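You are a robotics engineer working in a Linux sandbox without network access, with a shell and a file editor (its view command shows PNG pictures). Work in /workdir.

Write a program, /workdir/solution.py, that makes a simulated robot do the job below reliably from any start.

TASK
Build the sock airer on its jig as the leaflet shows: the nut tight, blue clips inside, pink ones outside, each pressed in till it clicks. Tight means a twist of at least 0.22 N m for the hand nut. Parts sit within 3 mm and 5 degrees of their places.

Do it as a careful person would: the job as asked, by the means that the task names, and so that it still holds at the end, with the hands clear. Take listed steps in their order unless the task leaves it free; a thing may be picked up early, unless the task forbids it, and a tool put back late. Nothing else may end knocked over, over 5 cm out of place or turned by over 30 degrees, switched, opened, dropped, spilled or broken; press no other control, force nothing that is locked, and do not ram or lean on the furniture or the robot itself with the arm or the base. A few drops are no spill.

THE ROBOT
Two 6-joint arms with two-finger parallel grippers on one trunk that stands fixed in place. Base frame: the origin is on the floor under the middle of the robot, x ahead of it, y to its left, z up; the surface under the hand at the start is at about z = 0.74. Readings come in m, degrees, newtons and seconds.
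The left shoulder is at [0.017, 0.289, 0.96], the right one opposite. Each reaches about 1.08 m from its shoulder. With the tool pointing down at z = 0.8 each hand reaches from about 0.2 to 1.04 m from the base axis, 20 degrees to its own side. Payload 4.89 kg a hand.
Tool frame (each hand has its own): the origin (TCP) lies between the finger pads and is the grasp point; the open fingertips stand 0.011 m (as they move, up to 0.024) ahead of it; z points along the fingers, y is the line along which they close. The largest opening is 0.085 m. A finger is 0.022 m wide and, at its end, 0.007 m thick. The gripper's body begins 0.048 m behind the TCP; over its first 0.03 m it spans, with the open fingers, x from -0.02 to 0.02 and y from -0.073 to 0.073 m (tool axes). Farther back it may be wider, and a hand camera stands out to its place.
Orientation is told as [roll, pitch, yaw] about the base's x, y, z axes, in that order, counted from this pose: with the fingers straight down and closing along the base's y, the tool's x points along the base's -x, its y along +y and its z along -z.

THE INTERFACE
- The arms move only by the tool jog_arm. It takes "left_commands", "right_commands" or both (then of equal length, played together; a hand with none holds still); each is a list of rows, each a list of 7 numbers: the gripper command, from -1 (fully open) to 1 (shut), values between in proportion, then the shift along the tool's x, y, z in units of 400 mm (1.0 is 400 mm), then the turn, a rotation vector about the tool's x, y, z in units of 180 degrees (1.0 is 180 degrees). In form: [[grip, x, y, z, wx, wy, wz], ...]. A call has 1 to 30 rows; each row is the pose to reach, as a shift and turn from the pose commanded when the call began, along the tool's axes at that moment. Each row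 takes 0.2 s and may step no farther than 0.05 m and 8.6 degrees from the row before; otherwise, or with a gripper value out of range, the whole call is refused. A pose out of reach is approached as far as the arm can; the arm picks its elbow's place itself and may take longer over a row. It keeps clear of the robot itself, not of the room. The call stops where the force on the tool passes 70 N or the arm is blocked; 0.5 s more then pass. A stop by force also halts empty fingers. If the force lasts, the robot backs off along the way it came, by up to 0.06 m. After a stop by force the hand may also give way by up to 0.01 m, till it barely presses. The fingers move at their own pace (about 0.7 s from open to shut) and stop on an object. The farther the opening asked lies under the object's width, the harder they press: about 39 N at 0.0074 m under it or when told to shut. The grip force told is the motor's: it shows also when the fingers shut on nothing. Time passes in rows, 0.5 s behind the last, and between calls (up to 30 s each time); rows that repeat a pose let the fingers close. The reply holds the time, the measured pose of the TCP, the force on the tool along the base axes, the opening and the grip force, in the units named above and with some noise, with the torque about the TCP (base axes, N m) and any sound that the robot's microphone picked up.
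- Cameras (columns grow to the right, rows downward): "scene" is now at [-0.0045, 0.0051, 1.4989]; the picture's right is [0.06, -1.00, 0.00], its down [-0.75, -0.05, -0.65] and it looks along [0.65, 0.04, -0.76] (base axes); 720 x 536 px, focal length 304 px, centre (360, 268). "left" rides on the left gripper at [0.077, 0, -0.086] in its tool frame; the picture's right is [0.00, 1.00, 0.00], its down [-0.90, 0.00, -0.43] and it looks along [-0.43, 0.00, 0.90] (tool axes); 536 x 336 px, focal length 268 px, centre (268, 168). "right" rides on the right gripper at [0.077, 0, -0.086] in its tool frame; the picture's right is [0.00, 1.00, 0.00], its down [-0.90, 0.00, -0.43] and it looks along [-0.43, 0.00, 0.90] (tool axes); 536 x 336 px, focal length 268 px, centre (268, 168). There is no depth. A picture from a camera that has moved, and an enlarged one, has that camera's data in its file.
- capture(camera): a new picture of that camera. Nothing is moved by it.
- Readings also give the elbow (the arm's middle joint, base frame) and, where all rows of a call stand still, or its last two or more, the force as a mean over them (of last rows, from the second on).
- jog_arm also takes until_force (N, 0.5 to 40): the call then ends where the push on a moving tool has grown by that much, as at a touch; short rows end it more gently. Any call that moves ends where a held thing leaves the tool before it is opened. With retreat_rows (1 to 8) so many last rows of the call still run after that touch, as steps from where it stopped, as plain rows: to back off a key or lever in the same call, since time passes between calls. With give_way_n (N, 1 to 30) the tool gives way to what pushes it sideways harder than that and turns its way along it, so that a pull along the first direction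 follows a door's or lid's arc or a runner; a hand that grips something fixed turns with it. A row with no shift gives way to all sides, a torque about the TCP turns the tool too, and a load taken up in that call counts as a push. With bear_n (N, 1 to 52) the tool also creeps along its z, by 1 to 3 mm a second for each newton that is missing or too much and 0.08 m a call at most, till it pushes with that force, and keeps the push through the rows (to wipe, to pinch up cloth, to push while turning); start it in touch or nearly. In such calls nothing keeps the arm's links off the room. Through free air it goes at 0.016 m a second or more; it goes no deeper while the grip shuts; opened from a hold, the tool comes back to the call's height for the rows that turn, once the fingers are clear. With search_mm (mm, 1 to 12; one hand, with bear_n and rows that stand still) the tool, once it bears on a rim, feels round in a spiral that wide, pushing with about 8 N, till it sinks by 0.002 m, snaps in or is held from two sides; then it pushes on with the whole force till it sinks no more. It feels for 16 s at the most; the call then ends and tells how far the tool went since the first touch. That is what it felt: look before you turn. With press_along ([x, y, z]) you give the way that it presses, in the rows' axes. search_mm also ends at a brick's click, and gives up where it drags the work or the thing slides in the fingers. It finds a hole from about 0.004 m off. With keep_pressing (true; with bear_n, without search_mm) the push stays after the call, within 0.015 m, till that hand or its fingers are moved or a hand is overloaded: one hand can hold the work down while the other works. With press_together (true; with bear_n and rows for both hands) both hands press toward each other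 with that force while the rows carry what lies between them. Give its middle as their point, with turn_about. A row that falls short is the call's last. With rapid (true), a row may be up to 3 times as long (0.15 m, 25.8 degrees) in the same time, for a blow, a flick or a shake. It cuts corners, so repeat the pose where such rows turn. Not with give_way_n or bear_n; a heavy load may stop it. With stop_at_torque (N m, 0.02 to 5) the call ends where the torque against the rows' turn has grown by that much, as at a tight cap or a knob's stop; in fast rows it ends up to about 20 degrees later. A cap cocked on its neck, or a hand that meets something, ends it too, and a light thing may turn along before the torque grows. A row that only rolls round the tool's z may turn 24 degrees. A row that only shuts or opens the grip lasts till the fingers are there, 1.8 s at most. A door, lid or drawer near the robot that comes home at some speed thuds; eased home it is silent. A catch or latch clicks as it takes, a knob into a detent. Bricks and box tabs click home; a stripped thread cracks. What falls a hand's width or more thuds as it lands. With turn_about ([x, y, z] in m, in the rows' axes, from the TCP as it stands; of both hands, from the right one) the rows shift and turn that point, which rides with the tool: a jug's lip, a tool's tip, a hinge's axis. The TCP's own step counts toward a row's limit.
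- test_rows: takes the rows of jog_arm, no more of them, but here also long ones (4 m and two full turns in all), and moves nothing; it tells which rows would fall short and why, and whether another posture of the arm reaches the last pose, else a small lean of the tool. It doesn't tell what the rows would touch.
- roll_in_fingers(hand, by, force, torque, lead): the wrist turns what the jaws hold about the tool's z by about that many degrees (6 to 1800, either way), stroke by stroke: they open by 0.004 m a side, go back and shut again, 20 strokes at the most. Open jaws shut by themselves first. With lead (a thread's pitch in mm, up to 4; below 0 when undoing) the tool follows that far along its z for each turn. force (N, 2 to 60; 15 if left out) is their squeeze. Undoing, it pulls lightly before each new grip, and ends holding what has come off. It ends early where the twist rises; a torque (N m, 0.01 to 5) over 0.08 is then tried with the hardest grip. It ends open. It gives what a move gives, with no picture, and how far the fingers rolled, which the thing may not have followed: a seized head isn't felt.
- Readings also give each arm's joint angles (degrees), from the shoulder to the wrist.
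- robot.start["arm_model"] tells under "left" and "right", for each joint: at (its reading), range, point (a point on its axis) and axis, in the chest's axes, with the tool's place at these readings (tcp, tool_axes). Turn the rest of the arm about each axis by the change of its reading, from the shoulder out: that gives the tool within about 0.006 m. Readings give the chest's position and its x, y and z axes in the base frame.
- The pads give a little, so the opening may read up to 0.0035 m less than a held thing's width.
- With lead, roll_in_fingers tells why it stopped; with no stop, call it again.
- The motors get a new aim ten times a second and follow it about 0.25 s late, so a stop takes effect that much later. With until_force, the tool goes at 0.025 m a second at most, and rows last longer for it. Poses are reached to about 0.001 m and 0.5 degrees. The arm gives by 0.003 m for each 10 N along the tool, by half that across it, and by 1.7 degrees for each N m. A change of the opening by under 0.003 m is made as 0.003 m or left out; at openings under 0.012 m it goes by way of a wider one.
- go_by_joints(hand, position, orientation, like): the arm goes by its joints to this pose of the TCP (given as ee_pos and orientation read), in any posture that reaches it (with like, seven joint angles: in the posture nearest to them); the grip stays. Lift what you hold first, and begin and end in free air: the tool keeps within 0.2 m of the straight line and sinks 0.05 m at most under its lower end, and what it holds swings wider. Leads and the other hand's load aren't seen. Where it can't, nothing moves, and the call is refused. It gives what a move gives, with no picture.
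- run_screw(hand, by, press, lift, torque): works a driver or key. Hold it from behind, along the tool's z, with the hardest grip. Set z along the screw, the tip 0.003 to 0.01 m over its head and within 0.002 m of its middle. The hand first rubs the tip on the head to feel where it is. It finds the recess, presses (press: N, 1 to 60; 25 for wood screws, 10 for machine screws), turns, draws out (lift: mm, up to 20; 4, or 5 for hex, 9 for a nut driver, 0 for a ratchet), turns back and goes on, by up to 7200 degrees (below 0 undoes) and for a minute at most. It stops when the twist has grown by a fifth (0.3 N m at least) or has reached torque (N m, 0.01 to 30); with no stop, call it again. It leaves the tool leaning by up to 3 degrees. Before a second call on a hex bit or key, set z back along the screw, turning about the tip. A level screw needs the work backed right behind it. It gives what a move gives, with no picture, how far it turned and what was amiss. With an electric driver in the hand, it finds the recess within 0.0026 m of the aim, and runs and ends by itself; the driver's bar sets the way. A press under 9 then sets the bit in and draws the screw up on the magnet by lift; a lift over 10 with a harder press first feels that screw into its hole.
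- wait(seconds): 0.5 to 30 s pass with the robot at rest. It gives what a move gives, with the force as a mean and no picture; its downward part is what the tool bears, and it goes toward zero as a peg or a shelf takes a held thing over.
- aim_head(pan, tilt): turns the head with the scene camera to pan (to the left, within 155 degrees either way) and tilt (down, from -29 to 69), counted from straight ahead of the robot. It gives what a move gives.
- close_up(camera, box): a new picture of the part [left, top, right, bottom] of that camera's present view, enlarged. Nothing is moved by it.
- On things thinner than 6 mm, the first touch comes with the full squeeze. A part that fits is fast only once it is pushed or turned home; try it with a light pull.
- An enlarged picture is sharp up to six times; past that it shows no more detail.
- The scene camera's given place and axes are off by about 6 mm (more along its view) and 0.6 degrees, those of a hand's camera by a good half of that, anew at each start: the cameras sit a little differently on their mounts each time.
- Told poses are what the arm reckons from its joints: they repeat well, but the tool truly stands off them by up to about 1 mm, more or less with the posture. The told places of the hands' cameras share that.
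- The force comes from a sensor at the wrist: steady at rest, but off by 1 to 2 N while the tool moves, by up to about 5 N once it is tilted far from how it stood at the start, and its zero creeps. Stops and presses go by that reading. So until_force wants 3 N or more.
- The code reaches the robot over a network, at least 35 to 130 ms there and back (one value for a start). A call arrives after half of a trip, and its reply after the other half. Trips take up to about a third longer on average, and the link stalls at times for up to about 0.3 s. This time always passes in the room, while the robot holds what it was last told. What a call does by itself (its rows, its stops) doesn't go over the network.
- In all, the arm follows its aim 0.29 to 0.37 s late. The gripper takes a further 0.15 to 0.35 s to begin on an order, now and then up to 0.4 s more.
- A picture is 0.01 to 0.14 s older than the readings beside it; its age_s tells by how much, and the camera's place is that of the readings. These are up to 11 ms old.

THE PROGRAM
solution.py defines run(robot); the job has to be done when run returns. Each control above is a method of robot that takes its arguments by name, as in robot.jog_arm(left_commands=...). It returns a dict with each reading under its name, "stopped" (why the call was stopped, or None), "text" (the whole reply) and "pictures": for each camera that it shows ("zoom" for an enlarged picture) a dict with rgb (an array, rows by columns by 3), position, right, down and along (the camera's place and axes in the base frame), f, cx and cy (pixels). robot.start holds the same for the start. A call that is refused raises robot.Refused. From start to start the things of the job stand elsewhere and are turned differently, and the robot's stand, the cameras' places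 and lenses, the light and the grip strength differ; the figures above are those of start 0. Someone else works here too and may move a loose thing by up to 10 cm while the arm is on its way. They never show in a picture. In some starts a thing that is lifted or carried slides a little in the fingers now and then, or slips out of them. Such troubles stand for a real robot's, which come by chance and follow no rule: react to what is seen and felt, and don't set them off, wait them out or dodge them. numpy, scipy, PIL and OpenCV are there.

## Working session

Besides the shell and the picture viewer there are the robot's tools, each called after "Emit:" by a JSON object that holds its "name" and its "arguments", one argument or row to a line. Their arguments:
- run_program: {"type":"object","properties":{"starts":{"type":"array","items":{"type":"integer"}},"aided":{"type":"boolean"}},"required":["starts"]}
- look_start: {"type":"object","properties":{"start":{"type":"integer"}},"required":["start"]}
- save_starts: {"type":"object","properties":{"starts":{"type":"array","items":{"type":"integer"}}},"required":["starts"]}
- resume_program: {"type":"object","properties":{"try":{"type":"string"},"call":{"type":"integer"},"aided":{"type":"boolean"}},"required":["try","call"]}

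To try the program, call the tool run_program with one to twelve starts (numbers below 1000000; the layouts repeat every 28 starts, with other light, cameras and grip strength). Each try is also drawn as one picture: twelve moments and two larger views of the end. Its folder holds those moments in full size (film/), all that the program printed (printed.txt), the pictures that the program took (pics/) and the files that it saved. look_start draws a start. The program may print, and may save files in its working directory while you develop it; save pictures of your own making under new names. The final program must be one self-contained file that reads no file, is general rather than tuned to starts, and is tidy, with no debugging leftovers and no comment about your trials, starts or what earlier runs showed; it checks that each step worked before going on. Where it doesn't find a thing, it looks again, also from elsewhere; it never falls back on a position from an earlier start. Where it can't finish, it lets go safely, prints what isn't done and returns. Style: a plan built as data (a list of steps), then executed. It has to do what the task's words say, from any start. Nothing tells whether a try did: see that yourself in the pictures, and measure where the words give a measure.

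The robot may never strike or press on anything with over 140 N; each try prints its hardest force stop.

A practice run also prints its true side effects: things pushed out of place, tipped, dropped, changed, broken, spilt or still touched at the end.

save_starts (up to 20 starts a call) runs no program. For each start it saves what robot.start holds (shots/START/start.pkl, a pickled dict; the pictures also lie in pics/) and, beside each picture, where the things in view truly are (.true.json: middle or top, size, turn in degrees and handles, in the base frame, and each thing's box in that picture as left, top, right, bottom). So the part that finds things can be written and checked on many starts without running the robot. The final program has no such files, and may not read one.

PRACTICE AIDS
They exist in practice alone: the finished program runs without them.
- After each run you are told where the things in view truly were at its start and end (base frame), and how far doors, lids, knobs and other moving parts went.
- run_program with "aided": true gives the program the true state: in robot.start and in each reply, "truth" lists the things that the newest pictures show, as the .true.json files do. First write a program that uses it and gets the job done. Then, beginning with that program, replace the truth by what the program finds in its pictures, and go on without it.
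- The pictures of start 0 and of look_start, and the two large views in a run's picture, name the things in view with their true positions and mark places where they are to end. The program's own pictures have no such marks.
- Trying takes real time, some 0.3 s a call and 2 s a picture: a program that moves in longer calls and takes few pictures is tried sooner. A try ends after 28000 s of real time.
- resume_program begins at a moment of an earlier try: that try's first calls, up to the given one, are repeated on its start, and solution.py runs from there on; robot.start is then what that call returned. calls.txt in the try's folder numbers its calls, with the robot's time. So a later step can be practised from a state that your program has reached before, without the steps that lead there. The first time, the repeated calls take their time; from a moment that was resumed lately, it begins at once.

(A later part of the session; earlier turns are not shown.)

```bash
cd /workdir && cat src/40_bench.py src/50_parts.py
```

```text
# ---------------------------------------------------------------- the workplace

TABLE = 0.74
FREE = 0.02  # the gap kept in travelling
KNOWN = (1, 2, 0.01, 0.01, 0.01, 0.5)  # the play of a thing that has been measured before


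class Part:
    """A thing on the table, where it was last seen, and whether it is built in or lies as it fell."""

    def __init__(self, shape, colour, T, fixed=False):
        self.shape, self.colour, self.pose, self.fixed, self.fallen = shape, colour, T, fixed, False

    def __str__(self):
        return f"{self.colour or 'airer'} {self.shape.name}"

    @property
    def points(self):
        return apply(self.pose, self.shape.points)


class Bench:
    """What is known of the table, and how the hands get about on it."""

    def __init__(self, robot):
        self.robot = robot
        self.hands = [Hand(robot, "left"), Hand(robot, "right")]
        self.table = TABLE
        self.jig = self.leaflet = None
        self.doubt = 0.025  # how far the leaflet may stand from where it was seen
        self.home = None  # the hub's pose as it was found
        self.parts = []
        self.ground = []  # the outline of all that was seen to lie on the table
        self.built = {}   # the part that each finished step put in
        self.lost = []    # places at which parts went missing, the latest first
        self.grasp = None  # how the last part was taken

    def loose(self, shape, colour):
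        held = [hand.load for hand in self.hands]
        return [p for p in self.parts if (p.shape, p.colour) == (shape, colour) and not p.fixed and p not in held]

    def forget(self, part):
        """Notes that a part is no longer known to be where it was."""
        self.parts.remove(part)
        self.lost.insert(0, part.pose[:2, 3])

    def solids(self, without=(), margin=0.0):
        """Everything that stands on the table, but for these parts and those in a hand."""
        skipped = [*without, *(hand.load for hand in self.hands)]
        solids = [] if self.leaflet is None else LEAFLET.solids_at(self.leaflet, self.doubt)
        return solids + [s for p in self.parts if p not in skipped for s in p.shape.solids_at(p.pose, margin)]

    def swung(self, T, angle):
        """A pose turned about the hub's axis."""
        return self.jig.pose @ turn("z", angle) @ inv(self.jig.pose) @ T

    def gap(self, balls, solids):
        return min(clearance(balls, solids), (balls[:, 2] - balls[:, 3]).min() - self.table)

    def room(self, hand, poses):
        """The least gap that the hand and its load keep in passing these poses."""
        balls = [hand.body(T, hand.width) for T in poses]
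        if hand.load:
            balls += [balls_at(T @ hand.hold, hand.load.shape.balls) for T in poses]
        return self.gap(np.vstack(balls), self.solids())

    def way(self, hand, goal):
        """A free path to the goal: straight if possible, else out from under any rim and over the things between."""
        start = hand.pose
        tightest = self.room(hand, [start, goal]) - 1.5 * MM
        narrow = np.clip(tightest, -3 * MM, 1 * MM)

        def above(T, height, inward=0):
            T = raised(T, max(0.0, self.table + height - T[2, 3]))
            step = unit((hand.shoulder - T[:3, 3]) * (1, 1, 0)) * 0.005
            return next((P for P in (pose(step * k) @ T for k in range(inward, 60)) if hand.spare_reach(P) > 0), T)

        def free(a, b, wanted):
            path = [a] + hand.line(a, b, 0.012)
            between = [T for T in path if min(apart(T, start)[0], apart(T, goal)[0]) > 0.025]
            return (min(map(hand.spare_reach, path)) > -4 * MM and self.room(hand, path) >= min(wanted, tightest)
                    and (not between or self.room(hand, between) >= wanted))

        if free(start, goal, 0.006 if apart(start, goal)[0] < 0.12 else FREE):
            stops = [start, goal]
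        else:
            asides = [start] + [shift(*step) @ start for radius in (0.02, 0.05, 0.09) for step in polygon(radius, 12)]
            out = next((T for wanted, T in itertools.product((0.008, narrow), asides)
                        if free(start, T, min(wanted, tightest)) and free(T, above(T, 0.14), wanted)), start)
            for wanted, inward, height in itertools.product((FREE, 0.006), (0, 30), np.arange(0.1, 0.4, 0.04)):
                stops = [start, out, above(out, height), above(out, height, inward),
                         above(goal, height, inward), above(goal, height), goal]
                if all(free(stops[k], stops[k + 1], narrow if k in (1, 5) else wanted) for k in (2, 4, 3, 1, 5)):
                    break
            else:
                raise NoWay(f"the {hand.name} hand has no free way")
        legs = [(a, b) for a, b in zip(stops, stops[1:]) if not np.allclose(a, b)]
        return [T for a, b in legs for T in hand.line(a, b, 0.03 if hand.load else 0.04) + [b]] or [goal]

    def go(self, hand, goal):
        """Takes a hand to a pose in free air, with the other one out of the way."""
        for other in self.hands:
            if other is not hand:
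                self.park(other)
        hand.follow(self.way(hand, goal))

    def park(self, hand):
        if apart(hand.pose, hand.rest)[0] > 0.02:
            hand.follow(self.way(hand, hand.rest))

    def viewpoint(self, hand, points, distance, roll=None, pointing=-UP):
        """The free pose, nearest to this roll and pointing, from which the camera sees the points."""
        middle, solids = points.mean(0), self.solids([p for p in self.parts if not p.fixed])
        roll = hand.roll(hand.pose) if roll is None else roll
        pointings = [pointing] + [leaning(tilt, bearing(middle - hand.shoulder) + swing)
                                  for tilt in (10, 20, 30, 40, 50) for swing in (0, -40, 40, -80, 80)]
        options = []
        for z, r in itertools.product(pointings, [roll, *span(150, 50)]):
            T = hand.posed(middle, z, r)
            T = pose(middle - apply(T, hand.mount[:3, 3] + GAZE * distance)) @ T
            if hand.reaches(T, 0.005):
                unseen = hidden(points, apply(T, hand.mount[:3, 3]), solids, 2 * MM).mean()
                options.append((100 * np.linalg.norm(z - pointing) + 0.15 * abs(r - roll) + 200 * unseen, T))
        for _, T in sorted(options, key=lambda option: option[0]):
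            if self.room(hand, [T]) > 0.025:
                return T
        raise NoWay(f"the {hand.name} hand finds no place to look from")

    def nearer_hand(self, place):
        return min(self.hands, key=lambda hand: np.linalg.norm(place - hand.shoulder))

    def head_view(self):
        for hand in self.hands:
            self.park(hand)
        picture = self.robot.capture(camera="scene")["pictures"]["scene"]
        return View(picture, grey_of({"rgb": picture["rgb"][len(picture["rgb"]) // 3:, 180:-180]}))


def leaning(tilt, heading):
    """The direction that is so far from straight down, toward this heading."""
    return apply(turn("yz", (-tilt, heading)), -UP)


def find_jig(bench):
    """Finds the jig and the leaflet with the head."""
    for pan, tilt in ((0, 48), (20, 45), (-20, 45), (0, 60)):
        bench.robot.aim_head(pan=pan, tilt=tilt)
        view = bench.head_view()
        middle = spot_jig(view, bench.table + JIG_HEIGHT)
        if bench.jig is None and middle is not None:
            bench.jig = Part(JIG, None, pose(middle), fixed=True)
            bench.parts.append(bench.jig)
        if bench.leaflet is None:
            places = np.array(list(itertools.product(np.arange(0.5, 1.3, 0.01), span(0.8, 0.01), [bench.table])))
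            bench.leaflet = spot_leaflet(view, places, span(45, 3), 0.011)
        if bench.jig and bench.leaflet is not None:
            return
    if not bench.jig:
        raise Trouble("the jig is not to be seen")


def solve_mount(views, poses, level=None):
    """The jig's pose and the camera's error that agree best with several views of the hub."""
    play = np.array([20 * MM] * 3 + [0.2, 0.2, 10] + [5 * MM] * 3 + [0.5] * 3)
    anchor, x = levelled(poses[0]), np.zeros(12)
    if level is not None:
        anchor[2, 3], play[2] = level, 0.01 * MM
    matches = [view.match(JIG, None, T, 0.5 * MM) for view, T in zip(views, poses)]

    def misses(v):
        jig, error = anchor @ nudge((v * play)[:6]), nudge((v * play)[6:])
        return np.concatenate([view.misses(m, jig, view.told @ error) for view, m in zip(views, matches)])

    for soft in (20, 3, 1):
        x = least_squares(lambda v: np.r_[softened(misses(v), soft), 5 * v], x, method="lm").x
    if np.median(np.abs(misses(x))) > 1.0:
        raise Trouble("the views of the hub disagree")
    return levelled(anchor @ nudge((x * play)[:6])), CAMERA_MOUNT @ nudge((x * play)[6:])


def feel_level(bench, hand):
    """The level of the jig's ring, by a light touch."""
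    middle = bench.jig.pose[:3, 3]
    place = middle + 0.105 * unit((hand.shoulder - middle) * (1, 1, 0))
    hand.grip(0.02)
    bench.go(hand, hand.posed(place + UP * (FINGERTIP + 0.009), -UP, hand.roll(hand.pose)))
    touched = hand.feel(-UP * 0.018, 4, 0.8 * MM)
    hand.pause()
    level = hand.pose[2, 3] - FINGERTIP
    hand.move(raised(hand.pose, 0.04))
    if not touched:
        raise Trouble("the jig is not where it was seen")
    return level


def calibrate(bench, side):
    """Measures the hub from several sides, and with it how the hand's camera sits."""
    hand = next(hand for hand in bench.hands if hand.name == side)
    hand.grip(FULL_OPENING)
    jig, views, poses = bench.jig.pose, [], []
    outward = bearing(jig[:3, 3] - hand.shoulder)
    for roll, tilt, swing in ((0, 20, 0), (-70, 25, 80), (-150, 0, 0), (-70, 25, -60),
                              (70, 25, -80), (150, 0, 0), (70, 25, 60)):
        points = apply(jig, JIG.points)
        bench.go(hand, bench.viewpoint(hand, points, 0.19, roll, leaning(tilt, outward + swing)))
        view = hand.snap(points, 0.02 if views else 0.05)
        guess = jig
        if not views:
            middle = spot_jig(view, jig[2, 3])
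            guess = jig if middle is None else pose(middle, jig[:3, :3])
            guess = view.best_of(JIG, None, spread(guess, span(6, 2), span(6, 2), yaws=span(30, 4)), 2 * MM)
        guess = view.best_of(JIG, None, spread(guess, span(18, 1.5), span(18, 1.5)), 2 * MM)
        T, seen = fit([view], JIG, None, guess, (20, 20, 10, 1, 1, 5), 3 * MM)
        if seen > 0.6:
            jig = jig if views else T
            views.append(view)
            poses.append(T)
    if len(views) < 5:
        raise Trouble(f"the {side} camera does not make out the hub")
    bench.jig.pose, hand.mount = solve_mount(views, poses)
    bench.jig.pose, hand.mount = solve_mount(views, poses, feel_level(bench, hand))
    bench.home, bench.table = bench.jig.pose, bench.jig.pose[2, 3] - JIG_HEIGHT


def measure_leaflet(bench):
    """Measures more closely where the leaflet stands, so that the hands can work beside it."""
    if bench.leaflet is not None:
        hand, yaw = bench.nearer_hand(bench.leaflet[:3, 3]), bearing(bench.leaflet[:3, 0])
        bench.go(hand, bench.viewpoint(hand, apply(bench.leaflet, LEAFLET.points), 0.5, 0, leaning(45, yaw)))
        hand.grip(FULL_OPENING)
        T = spot_leaflet(hand.snap(), spread(bench.leaflet, span(60, 2), span(60, 2))[:, :3, 3], yaw + span(8, 1), 0.004)
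        if T is not None:
            bench.leaflet, bench.doubt = T, 0.0


# ---------------------------------------------------------------- finding the parts

COUNTS = {(CLIP, "pink"): 6, (CLIP, "blue"): 6, (NUT, "yellow"): 1, (ARM, "green"): 6}
FOOTPRINTS = {  # length, width and level of the patch that a lying thing makes, and the height of its top
    ARM: (0.124, 0.017, 0.008, ARM_HEIGHT),
    NUT: (0.066, 0.066, 0.004, NUT_HEIGHT),
    BOARD: (0.144, 0.180, 0.014, BOARD_HEIGHT),
}


def patches(bench, view, shape, colour, least=0.5):
    """Rough poses of the things of this kind that lie on the table."""
    length, width, level, top = FOOTPRINTS[shape]
    plan = view.plan(colour, bench.table + level)
    return [pose((x, y, bench.table + top)) @ turn("z", yaw) for x, y, yaw in spot_patches(plan, length, width, least)]


def locate(view, shape, colour, T):
    """From a rough pose, that of a thing which is shifted or turned on its ground, and the share of its edges seen."""
    play = play_on(T[2, :3], 20, 10)
    if shape is BOARD:
        T = view.best_of(shape, colour, spread(T, span(12, 3), span(12, 3), yaws=span(6, 2)), 3 * MM)
    T, _ = fit([view], shape, colour, T, play, 5 * MM)
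    guesses = [T]
    if shape is ARM and tilt_of(T) < 1:
        guesses = [view.best_of(shape, colour, spread(T @ turn("z", yaw), span(45, 1)), 1 * MM) for yaw in (0, 180)]
    return max((fit([view], shape, colour, guess, play) for guess in guesses), key=lambda found: found[1])


def stands_at(view, colour, T):
    """Whether the view shows a clip of this colour at this pose."""
    column = np.array([(x, y, z) for x in (-3, 3) for y in (-3, 0, 3) for z in (-1, -5, -10)]) * MM
    return lookup(view.mask(colour), view.project(apply(T, column))[None]).mean() > 0.5


def look_at(bench, place, distance=0.32, pointing=-UP, reach=None):
    """A hand's view of a place, enlarged to this reach round it if one is given."""
    ring, hand = np.c_[polygon(1, 8), np.zeros(8)], bench.nearer_hand(place)
    bench.go(hand, bench.viewpoint(hand, place + 0.05 * ring, distance, pointing=pointing))
    hand.grip(FULL_OPENING)
    return hand.snap(None if reach is None else place + reach * ring)


def take_stock(bench, view):
    """Adds to the list the parts that a view shows lying ready."""
    view = view.behind(bench.solids([part for part in bench.parts if not part.fixed]))
    for shape, colour in ((ARM, "green"), (NUT, "yellow"), (BOARD, "wood")):
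        found = []
        for T in patches(bench, view, shape, colour):
            T, seen = locate(view, shape, colour, T)
            if seen > 0.55 and view.shows(apply(T, shape.points)).mean() > (0.75 if shape is BOARD else 0.55):
                found.append(Part(shape, colour, T))
        for old in bench.loose(shape, colour):
            same = shape is not ARM and found or any(apart(old.pose, new.pose)[0] < 0.015 for new in found)
            if same or shape is ARM and view.shows(old.points).mean() > 0.9:
                bench.parts.remove(old)
        bench.parts += found
        for part in found:
            bench.ground = cv2.convexHull(np.float32([*bench.ground, *part.points[:, :2]]))[:, 0]
        if shape is BOARD and found:
            bench.parts = [part for part in bench.parts if part.shape is not CLIP]
            bench.parts += [Part(CLIP, tint, T) for T in found[0].pose @ BOARD_SEATS for tint in CLIP_HOLES
                            if stands_at(view, tint, T)]


def accounted_for(bench, colour, margin):
    """Solids round the known parts of this colour."""
    return [solid for part in bench.parts if part.colour == colour for solid in part.shape.solids_at(part.pose, margin)]


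def strays(bench, view, colour, margin):
    """The places, on the table or on the jig, at which a view shows this colour though no known part is there."""
    view, eye = view.behind(bench.solids(bench.parts) + accounted_for(bench, colour, margin)), view.camera[:3, 3]
    for x, y in spot_blotches(view.plan(colour, bench.table + 0.008)):
        place = np.array([[x, y, bench.table + 0.008]])
        if hidden(place, eye, JIG.solids_at(bench.jig.pose))[0]:
            place = view.on_level(view.project(place), bench.jig.pose[2, 3] + 0.008)
        yield place[0]


def carve(bench, views, colour, place):
    """The points of the largest unknown lump round a place that has this colour from all sides."""
    levels = np.arange(bench.table + 0.002, bench.table + 0.16, 0.003) - place[2]
    grid = place + np.stack(np.meshgrid(span(0.1, 0.003), span(0.1, 0.003), levels), -1)
    points, known = grid.reshape(-1, 3), accounted_for(bench, colour, 2 * MM)
    coloured = np.array([lookup(view.mask(colour), view.project(grid.reshape(-1, len(levels), 3))).ravel() > 0.5
                         for view in views])
    votes, likely = np.zeros(len(points)), np.flatnonzero(coloured.sum(0) >= 2)
    for view, has in zip(views, coloured[:, likely]):
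        explained = hidden(view.on_level(view.project(points[likely]), bench.table), view.camera[:3, 3], known)
        votes[likely] += view.shows(points[likely]) * np.where(has, ~explained, -len(views))
    labels, count = ndimage.label((votes >= 2).reshape(grid.shape[:3]), np.ones((3, 3, 3)))
    return grid[labels == np.bincount(labels.ravel())[1:].argmax() + 1] if count else points[:0]


def principal_pose(points):
    """A pose in the middle of the points, with x along their length."""
    axes = np.linalg.svd(points - points.mean(0), full_matrices=False)[2].T
    axes[:, 2] = np.cross(axes[:, 0], axes[:, 1])
    return pose(axes @ np.percentile(points @ axes, (2, 98), axis=0).mean(0), axes)


def ribs_seen(views, T):
    """How much more of an arm's ribs the views show at this pose than a plain face would."""
    matches = [view.match(RIBS, "green", T, 0.3 * MM) for view in views]
    return sum((np.abs(view.misses(found, T)) < 1.5).sum() - 0.28 * found[3] for view, found in zip(views, matches))


def make_out(views, shape, colour, lump):
    """The pose, in any posture, of the part that makes this lump, and the share of its edges seen."""
    seen_as, own, found = principal_pose(lump), inv(principal_pose(shape.edges[:, :3])), []
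    clearest = max(views, key=lambda view: view.shows(lump).sum() * np.ptp(view.project(lump), axis=0).max())
    for end, roll in itertools.product((0, 180), range(0, 180, 30)):
        poses = spread(seen_as @ turn("ZX", (end, roll)), span(30, 1), span(4, 2), span(4, 2)) @ own
        found.append(fit(views, shape, colour, clearest.best_of(shape, colour, poses, 1.5 * MM), [20] * 6, 6 * MM))
    T, seen = max(found, key=lambda each: each[1])
    if shape is ARM:
        T = max((T @ face for face in ARM_FACES), key=lambda T: ribs_seen(views, T))
    return T, seen


def examine(bench, shape, colour, place):
    """Looks at a place from five sides for a part that has come to lie there."""
    views = []
    for tilt, heading in ((0, 0), (35, 0), (35, 90), (35, 180), (35, 270)):
        views.append(look_at(bench, place, 0.26, leaning(tilt, heading), 0.09).behind(bench.solids(margin=1 * MM)))
    lump = carve(bench, views, colour, place)
    T, seen = make_out(views, shape, colour, lump) if len(lump) > 30 else (None, 0)
    if seen > 0.6:
        part = Part(shape, colour, levelled(T) if tilt_of(T) < 3 else T)
        height = T[2, 3] - bench.table - (BOARD_HEIGHT + CLIP_HEIGHT if shape is CLIP else FOOTPRINTS[shape][3])
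        part.fallen = tilt_of(T) >= 3 or abs(height) > 3 * MM
        part.pose = part.pose if part.fallen else raised(part.pose, -height)
        bench.parts.append(part)


def places_to_look(bench, shape, colour):
    """Where a part went missing, where the head sees this colour, then round the jig, then all over the table."""
    level = bench.table + 0.012
    yield from (np.r_[place, level] for place in bench.lost[:2])
    view = bench.head_view()
    if shape is CLIP:
        yield from (T[:3, 3] for T in patches(bench, view.behind(JIG.solids_at(bench.jig.pose)), BOARD, "wood", 0.25)[:2])
    for place in strays(bench, view, colour, 0.015):
        if all(np.linalg.norm(part.points - place, axis=1).min() > 0.025 for part in bench.loose(shape, colour)):
            yield place
    for heading in (0, 50, -50, 100, -100, 150, -150):
        yield apply(pose((*bench.jig.pose[:2, 3], level)) @ turn("z", heading), (0.23, 0, 0))
    yield from np.array(list(itertools.product((0.5, 0.8), (0.5, 0.25, -0.25, -0.5), [level])))


def search(bench, shape, colour, anyhow):
    """Looks about until all parts of this kind are known: lying ready, or anyhow. Returns whether they are."""
    def missing():
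        return sum((part.shape, part.colour) == (shape, colour) for part in bench.parts) < COUNTS[shape, colour]

    places = places_to_look(bench, shape, colour)
    while missing():
        place = next(places, None)
        if place is None:
            return False
        with contextlib.suppress(NoWay):
            view = look_at(bench, place)
            if not anyhow:
                take_stock(bench, view)
            for spot in strays(bench, view, colour, 4 * MM) if anyhow else ():
                if missing():
                    examine(bench, shape, colour, spot)
    return True


def find_parts(bench):
    for shape, colour in COUNTS:
        if not (search(bench, shape, colour, False) or search(bench, shape, colour, True)):
            raise Trouble(f"a {colour} {shape.name} is not to be found")
```

```bash
cd /workdir && cat src/60_handling.py
```

```text
# ---------------------------------------------------------------- choosing grasps

SLACK = 12 * MM  # how much wider than a part the fingers open
RISE = 34 * MM   # how far over a part or a seat the hand stops to look
DETOUR = 35      # the cost of laying a part down on the way; a degree of lean costs 1

# A way to take a part and, once chosen, where to; it is final if the part is built in from it.
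Grasp = namedtuple("Grasp", "cost part hand tool hold width final goal", defaults=[None])


def cost_of(grasp):
    return grasp.cost if grasp else np.inf


def holds_on(shape, T, final):
    """Ways to hold a part that lies at T: their cost, its width and the tool's pose in the part's axes.

    To be built in, a part is held from above, across its y and not by an end.
    """
    sides = [side for side in SIDES_UP[:1 if final else None] if tilt_of(T @ side) < 50]
    for side, yaw in itertools.product(sides, range(0, 360, min(shape.symmetry, 180 if final else 90))):
        axes = side @ turn("z", yaw)
        length, width, height = shape.handle[np.abs(axes[:3, :3]).argmax(0)]
        floor = shift(z=-shape.handle[2] / 2) @ axes @ shift(z=max(2 * MM - height / 2, height / 2 - 21 * MM))
        grips = [x for x in shape.grips if width < 0.04 and abs(x) < (0.03 if final else length / 2 + 3 * MM)]
        for (rank, x), lean in itertools.product(enumerate(grips), span(shape.lean if final else 54, 6)):
            over = 6 * np.cos(np.radians(lean)) + 11 * abs(np.sin(np.radians(lean)))
            G = floor @ shift(x, 0, over * MM) @ turn("y", lean) @ DOWNWARD @ shift(z=6 * MM - FINGERTIP)
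            key_unseen, grazing = shape.key[0] * G[0, 0] < 0, max(0, -lean - 18)
            yield 3 * rank + final * (15 * key_unseen + 3 * grazing), width, G


def strain(hand, T):
    """What a tool's pose costs in lean and stretch; it is infinite where the hand cannot work."""
    if T[2, 2] > -0.55 or not hand.reaches(T, 0.006) or not hand.reaches(raised(T, RISE), 0.004):
        return np.inf
    lean = 180 - tilt_of(T)
    return lean / 2 + max(0, lean - 45) + 150 * max(0, 0.06 - hand.spare_reach(T))


def squeeze(bench, hand, T, opening, solids):
    """What the narrowness of the way down to a tool's pose costs; it is infinite where the hand does not pass."""
    body = hand.body(T, opening)
    gap = bench.gap(np.vstack([body + (0, 0, height, 0) for height in np.arange(4 * MM, 0.1, 0.012)]), solids)
    return 10 * max(0, 5 - gap / MM) if gap > 1.5 * MM else np.inf


def grasps(bench, part, T, final):
    """All ways in which a hand could take the part if it lay at T."""
    solids, found = bench.solids([part]), []
    for (cost, width, G), hand in itertools.product(holds_on(part.shape, T, final), bench.hands):
        cost += strain(hand, T @ G) + 10 * apart(hand.pose, T)[0]
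        if cost < np.inf:
            found.append(Grasp(cost + squeeze(bench, hand, T @ G, width + SLACK, solids), part, hand, T @ G, inv(G), width, final))
    return [grasp for grasp in found if grasp.cost < np.inf]


def best_grasp(bench, candidates, goal):
    """Of grasps on one part, the best for putting it at the goal, or None."""
    options, best = [], None
    for grasp in candidates:
        for yaw in range(0, 360, grasp.part.shape.symmetry):
            end = goal @ turn("z", yaw)
            hand, T = grasp.hand, end @ inv(grasp.hold)
            effort = strain(hand, T) + 0.01 * abs(hand.roll(grasp.tool) - hand.roll(T))
            options.append(grasp._replace(cost=grasp.cost + effort, goal=end))
    solids = bench.solids([grasp.part for grasp in candidates[:1]])
    for grasp in sorted(options, key=cost_of):
        if grasp.cost >= cost_of(best):
            break
        narrow = squeeze(bench, grasp.hand, grasp.goal @ inv(grasp.hold), grasp.width + SLACK, solids)
        best = min(best, grasp._replace(cost=grasp.cost + narrow), key=cost_of)
    return best


def on_ground(bench, T, beyond=0.0):
    """Whether a pose is among the places where things were seen to lie, or no farther beyond them than this."""
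    return cv2.pointPolygonTest(bench.ground, T[:2, 3], True) > -beyond


def remoteness(place):
    """How far a place is from where both hands work best."""
    return np.hypot(place[0] - 0.5, place[1])


def table_places(bench, part, sides):
    """For each of these sides up, a dozen poses at which the part can rest on the table, clear of all else."""
    solids = bench.solids([part]) + JIG.solids_at(bench.jig.pose, 0.045)
    spots = sorted(itertools.product(np.arange(0.4, 0.9, 0.04), span(0.6, 0.04)), key=remoteness)
    for side in sides:
        rest = shift(z=bench.table - apply(side, part.shape.edges[:, :3])[:, 2].min()) @ side
        poses = (shift(*spot) @ turn("z", yaw) @ rest for spot in spots for yaw in range(0, 360, 90))
        yield from itertools.islice((T for T in poses if on_ground(bench, T)
                                     and clearance(balls_at(T, part.shape.balls), solids) > 0.02), 12)


def ready_places(bench, part):
    """Poses at which the part can wait the right way up: on the table or, for a clip, in the board."""
    if part.shape is not CLIP:
        return table_places(bench, part, SIDES_UP[:1])
    return [T for board in bench.loose(BOARD, "wood") for T in board.pose @ BOARD_SEATS
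            if clearance(balls_at(T, CLIP.balls), bench.solids([part, board])) > 0.005]


def choose_grasp(bench, parts, goal):
    """The first grasp on the cheapest way of one of these parts to the goal, or None.

    The way is direct, or has a stop the right way up; a fallen part may need a stop on another side before that.
    """
    best = None
    for part in parts:
        if cost_of(best) > 15:
            best = min(best, best_grasp(bench, grasps(bench, part, part.pose, True), goal), key=cost_of)
    for part in parts:
        firsts = grasps(bench, part, part.pose, False) if cost_of(best) > DETOUR + 25 else []
        for place in ready_places(bench, part) if firsts else ():
            first = best_grasp(bench, firsts, place)
            second = first and best_grasp(bench, grasps(bench, part, place, True), goal)
            if second:
                best = min(best, first._replace(cost=first.cost + DETOUR + second.cost), key=cost_of)
        for sides in (SIDES_UP[1:3], SIDES_UP[3:]) if part.fallen and part.shape is not NUT else ():
            best = best or min((best_grasp(bench, firsts, place) for place in table_places(bench, part, sides)),
                               key=cost_of, default=None)
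    return best


# ---------------------------------------------------------------- handling

def holds(hand):
    return hand.width > 0.006


def confirm(bench, hand, part):
    """Measures the part under the hand anew; returns whether it lies about where it was thought to."""
    view = hand.snap(part.points).behind(bench.solids([part]))
    T, seen = locate(view, part.shape, part.colour, part.pose)
    distance, angle = apart(T, part.pose)
    if seen > 0.6 and distance < 0.006 and angle < 12:
        part.pose = T
        return True
    bench.forget(part)
    return False


def pick(bench, grasp):
    """Takes a part as chosen, unless a last look shows that it has been moved."""
    part, hand, bench.grasp = grasp.part, grasp.hand, grasp
    hand.grip(grasp.width + SLACK)
    bench.go(hand, raised(grasp.tool, RISE))
    if not confirm(bench, hand, part):
        return
    hand.settle(raised(part.pose @ inv(grasp.hold), RISE), (0, 0, FINGERTIP))
    if hand.feel(-UP * RISE, 5, 3 * MM):
        hand.move(raised(hand.pose, 1 * MM))
    if hand.pose[2, 3] - grasp.tool[2, 3] < 3.5 * MM:
        hand.grip(0)
    if abs(hand.width - grasp.width) > 3.5 * MM:
        hand.grip(grasp.width + SLACK)
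        hand.move(raised(hand.pose, RISE), 0.008)
        bench.forget(part)
        raise Trouble(f"the fingers did not get the {part}")
    offset = apply(inv(hand.pose), part.pose[:3, 3]) - grasp.hold[:3, 3]
    hand.load, hand.hold = part, pose(offset * (1, 0, 1)) @ grasp.hold
    if hand.feel(UP * 0.016, 15, 5 * MM):
        raise Trouble(f"the {part} did not come up")


def measure_hold(hand, view):
    """Measures how the part lies in the fingers: as it was thought to, a little slid, or far off."""
    shape, expected, pads = hand.load.shape, hand.load_pose, hand.pose @ shift(z=FINGERTIP - 0.008)
    if not holds(hand):
        raise Trouble(f"the {hand.load} is no longer in the fingers")
    colour, enough = (None, 0.6) if shape is CLIP else (hand.load.colour, 0.72)
    stiff = loose = play_on(hand.hold[1, :3], 3, 2, 0.4)
    if shape is CLIP and abs(hand.hold[1, 1]) > 0.9:  # seen nearly end on, it hardly shows its depth
        stiff, loose = (0.5, 0.5, 0.05, 0.3, 0.1, 0.1), (0.5, 0.5, 3, 0.3, 1, 0.1)

    def slid(pitch, xs, zs):
        return view.best_of(shape, colour, spread(pads, xs, zs=zs, pitches=pitch + span(8, 2)) @ inv(pads) @ expected, 0.6 * MM)

    T, seen = fit([view], shape, colour, expected, stiff, 1.8 * MM)
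    others = [fit([view], shape, colour, slid(0, span(5, 1), np.arange(-2, 9, 0.5)), loose, 1.8 * MM, expected)]
    if max(seen, others[0][1]) < enough + 0.05:
        others += [fit([view], shape, colour, slid(pitch, span(16, 1), span(10, 1)), np.add(loose, 1), 1.8 * MM)
                   for pitch in span(32, 16)]
    other = max(others, key=lambda found: found[1])
    T, seen = other if other[1] > seen + 0.07 else (T, seen)
    if seen < enough:
        raise Trouble(f"the {hand.load} is not made out in the fingers")
    hand.hold = inv(hand.pose) @ T


def past_load(bench, hand, view, T, base):
    """The view with the hand's load, at the tool's pose T, and all that stands on the base in its way."""
    return view.behind(bench.solids([base, bench.jig], 1.5 * MM) + hand.load.shape.solids_at(T @ hand.hold, 1.5 * MM))


def lookout(bench, hand, base, over, marks):
    """The free pose nearest to the one over a seat from which the camera sees a good share of these marks."""
    axes = unit(over[:3, :2].T * (1, 1, 0))
    steps = sorted(itertools.product(np.arange(-0.08, 0.03, 0.02), span(0.04, 0.02)), key=np.linalg.norm)
    poses = [T for T in (pose(step @ axes) @ over for step in steps) if hand.reaches(T) and bench.room(hand, [T]) > 0.006]
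    shown = [past_load(bench, hand, hand.outlook(T), T, base).shows(marks).sum() for T in poses]
    return next((T for T, count in zip(poses, shown) if count >= 0.6 * max(shown)), over)


def line_up(bench, hand, base, seat, height):
    """Looks at the held part and at its seat on the base, and brings it to this height over the seat."""
    part, over = hand.load, raised(base.pose @ seat @ inv(hand.hold), RISE)
    rims = apply(base.pose, base.shape.edges[base.shape.edges[:, 8] > 0.5, :3])
    marks = rims[np.linalg.norm(rims - apply(base.pose @ seat, part.shape.key), axis=1) < (0.03 if base.shape is ARM else 0.08)]
    outlook = lookout(bench, hand, base, over, marks)
    bench.go(hand, outlook)
    view = hand.snap(np.vstack([marks, apply(hand.load_pose, part.shape.points)]), 0.006)
    measure_hold(hand, view)
    view, guess = past_load(bench, hand, view, hand.pose, base), base.pose
    if base.shape is ARM:
        guess = view.best_of(ARM, base.colour, [bench.swung(guess, angle) for angle in span(4, 0.25)], 0.5 * MM)
    T, seen = fit([view], base.shape, base.colour, guess, KNOWN)
    if seen > 0.5:
        base.pose = T
    seated = base.pose @ seat @ inv(hand.hold)
    if apart(hand.pose, raised(seated, RISE))[0] > 0.012:
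        bench.go(hand, raised(seated, RISE))
    hand.settle(raised(seated, height), apply(hand.hold, part.shape.key))


def caught(hand):
    """Whether something keeps the held part from moving sideways."""
    before = hand.pose
    touched = hand.feel(before[:3, 1] * 0.006, 4, 0.5 * MM)
    hand.move(before)
    return touched


def engage(bench, hand, base, seat, force, brink, drop):
    """Lowers the held part toward its seat until it is at least drop below the brink.

    A part that stops on the brink is lifted and aimed anew. A clip may hang lower in the fingers than it seems to:
    a nudge tells whether it is in its hole after all, and if it is not, the touch tells how low it hangs.
    """
    is_clip = hand.load.shape is CLIP
    for aside in ((0, 0), (0, 0), (1.2, 0), (-1.2, 0), (0, 0.8), (0, -0.8), (2.4, 0), (-2.4, 0)):
        line_up(bench, hand, base, seat @ shift(*np.multiply(aside, MM)), brink + 4 * MM)
        if not hand.feel(-UP * (brink + 0.016), force, 0.8 * MM) or not holds(hand):
            raise Trouble(f"the {hand.load} does not meet its seat")
        high = hand.load_pose[2, 3] - (base.pose @ seat)[2, 3]
        if high < brink - drop or is_clip and caught(hand):
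            return
        hand.move(raised(hand.pose, RISE - high), 0.008)
        if is_clip:
            hand.hold = hand.hold @ shift(z=brink - high)
    raise Trouble(f"the {hand.load} stops {high / MM:.0f} mm over its seat")


def release(hand):
    """Lets go of the part where it is and lifts the fingers clear of it."""
    hand.load.pose = hand.load_pose
    hand.grip(hand.width + SLACK)
    hand.load = None
    hand.move(raised(hand.pose, RISE), 0.008)


def set_down(bench, hand, goal):
    """Puts the held part on the table, or a clip into the board."""
    part = hand.load
    part.fallen = tilt_of(goal) > 1
    if part.shape is CLIP and not part.fallen:
        board, = bench.loose(BOARD, "wood")
        engage(bench, hand, board, inv(board.pose) @ goal, 4, CLIP_STUD, 3.5 * MM)
    else:
        bench.go(hand, raised(goal @ inv(hand.hold), RISE))
        measure_hold(hand, hand.snap(apply(hand.load_pose, part.shape.points)))
        hand.settle(raised(goal @ inv(hand.hold), 0.008))
        hand.feel(-UP * 0.016, 4, 1 * MM)
    release(hand)
    part.pose = goal
    confirm(bench, hand, part)


def put_aside(bench, hand):
    """Frees the hand: neatly if that can be done, else by lowering the part, as it hangs, to the bare table."""
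    part = hand.load
    held = [bench.grasp._replace(hold=hand.hold)]
    neat = min((best_grasp(bench, held, place) for place in ready_places(bench, part)), key=cost_of, default=None)
    if neat:
        with contextlib.suppress(Trouble):
            set_down(bench, hand, neat.goal)
    if hand.load and holds(hand):
        places = table_places(bench, part, [pose(axes=hand.load_pose[:3, :3])])
        rough = min((best_grasp(bench, held, raised(place, RISE)) for place in places), key=cost_of, default=None)
        if rough:
            bench.go(hand, rough.goal @ inv(rough.hold))
        hand.feel(-UP * (hand.pose[2, 3] - bench.table), 4)
        release(hand)
        bench.forget(part)


def fingertip_on(point, axes):
    """The pose with these axes at which the shut fingers' lowest point is at this point, and that lowest point."""
    lowest = (-np.clip(0.07 * axes[2, 0], -0.01, 0.01), 0, FINGERTIP)
    return pose(point - axes[:3, :3] @ lowest, axes[:3, :3]), lowest


def drag(bench, part):
    """Drags a part that cannot be taken where it lies to a freer place, under the shut fingertips, if that can be done."""
    solids, balls, touches = bench.solids([part]), balls_at(part.pose, part.shape.balls), []
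    for hand, ball, heading, lean in itertools.product(bench.hands, balls, range(0, 360, 30), span(45, 15)):
        T, _ = fingertip_on(ball[:3] + UP * ball[3], turn("ZY", (heading, lean)) @ DOWNWARD)
        if strain(hand, T) < np.inf and ball[2] < bench.table + 0.015:
            touches.append((strain(hand, T) + squeeze(bench, hand, T, 0, solids) + 100 * apart(T, part.pose)[0], hand, T))
    touches = sorted((touch for touch in touches if touch[0] < np.inf), key=lambda touch: touch[0])
    goals = [shift(*step) @ part.pose for radius in (0.06, 0.1) for step in polygon(radius, 12)]
    for goal in sorted(goals, key=lambda T: remoteness(T[:3, 3]) + 2 * apart(T, part.pose)[0]):
        way = [pose((goal - part.pose)[:3, 3] * k) for k in np.linspace(0, 1, 12)]
        free = clearance(np.vstack([balls_at(step, balls) for step in way[1:]]), solids) >= min(3 * MM, clearance(balls, solids))
        if not (free and on_ground(bench, goal, 0.04) and min(map(cost_of, grasps(bench, part, goal, False) + [None])) < 30):
            continue
        for _, hand, T in touches[:40]:
            if all(strain(hand, step @ T) + squeeze(bench, hand, step @ T, 0, solids) < np.inf for step in way):
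                hand.grip(0)
                bench.go(hand, raised(T, 0.015))
                if hand.feel(-UP * 0.026, 4, 1 * MM):
                    hand.play([step @ raised(hand.pose, -3 * MM) for step in way], until_force=20)
                hand.move(raised(hand.pose, RISE), 0.008)
                part.pose = goal
                bench.forget(part)
                return True
    return False


def fetch(bench, shape, colour, goal):
    """Takes a loose part, a fallen one first, so that it can be put at the goal; returns the hand and the goal's turn."""
    for _ in range(8):
        search(bench, shape, colour, anyhow=True)
        parts = sorted(bench.loose(shape, colour), key=lambda part: apart(part.pose, goal)[0])
        if not parts:
            raise Trouble(f"a {colour} {shape.name} is not to be found")
        grasp = choose_grasp(bench, [part for part in parts if part.fallen], goal) or choose_grasp(bench, parts, goal)
        if grasp:
            pick(bench, grasp)
            if grasp.hand.load and grasp.final:
                return grasp.hand, inv(goal) @ grasp.goal
            if grasp.hand.load:
                set_down(bench, grasp.hand, grasp.goal)
        elif not any(drag(bench, part) for part in parts):
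            break
    raise Trouble(f"no hand can take the {colour} {shape.name} to its place")
```

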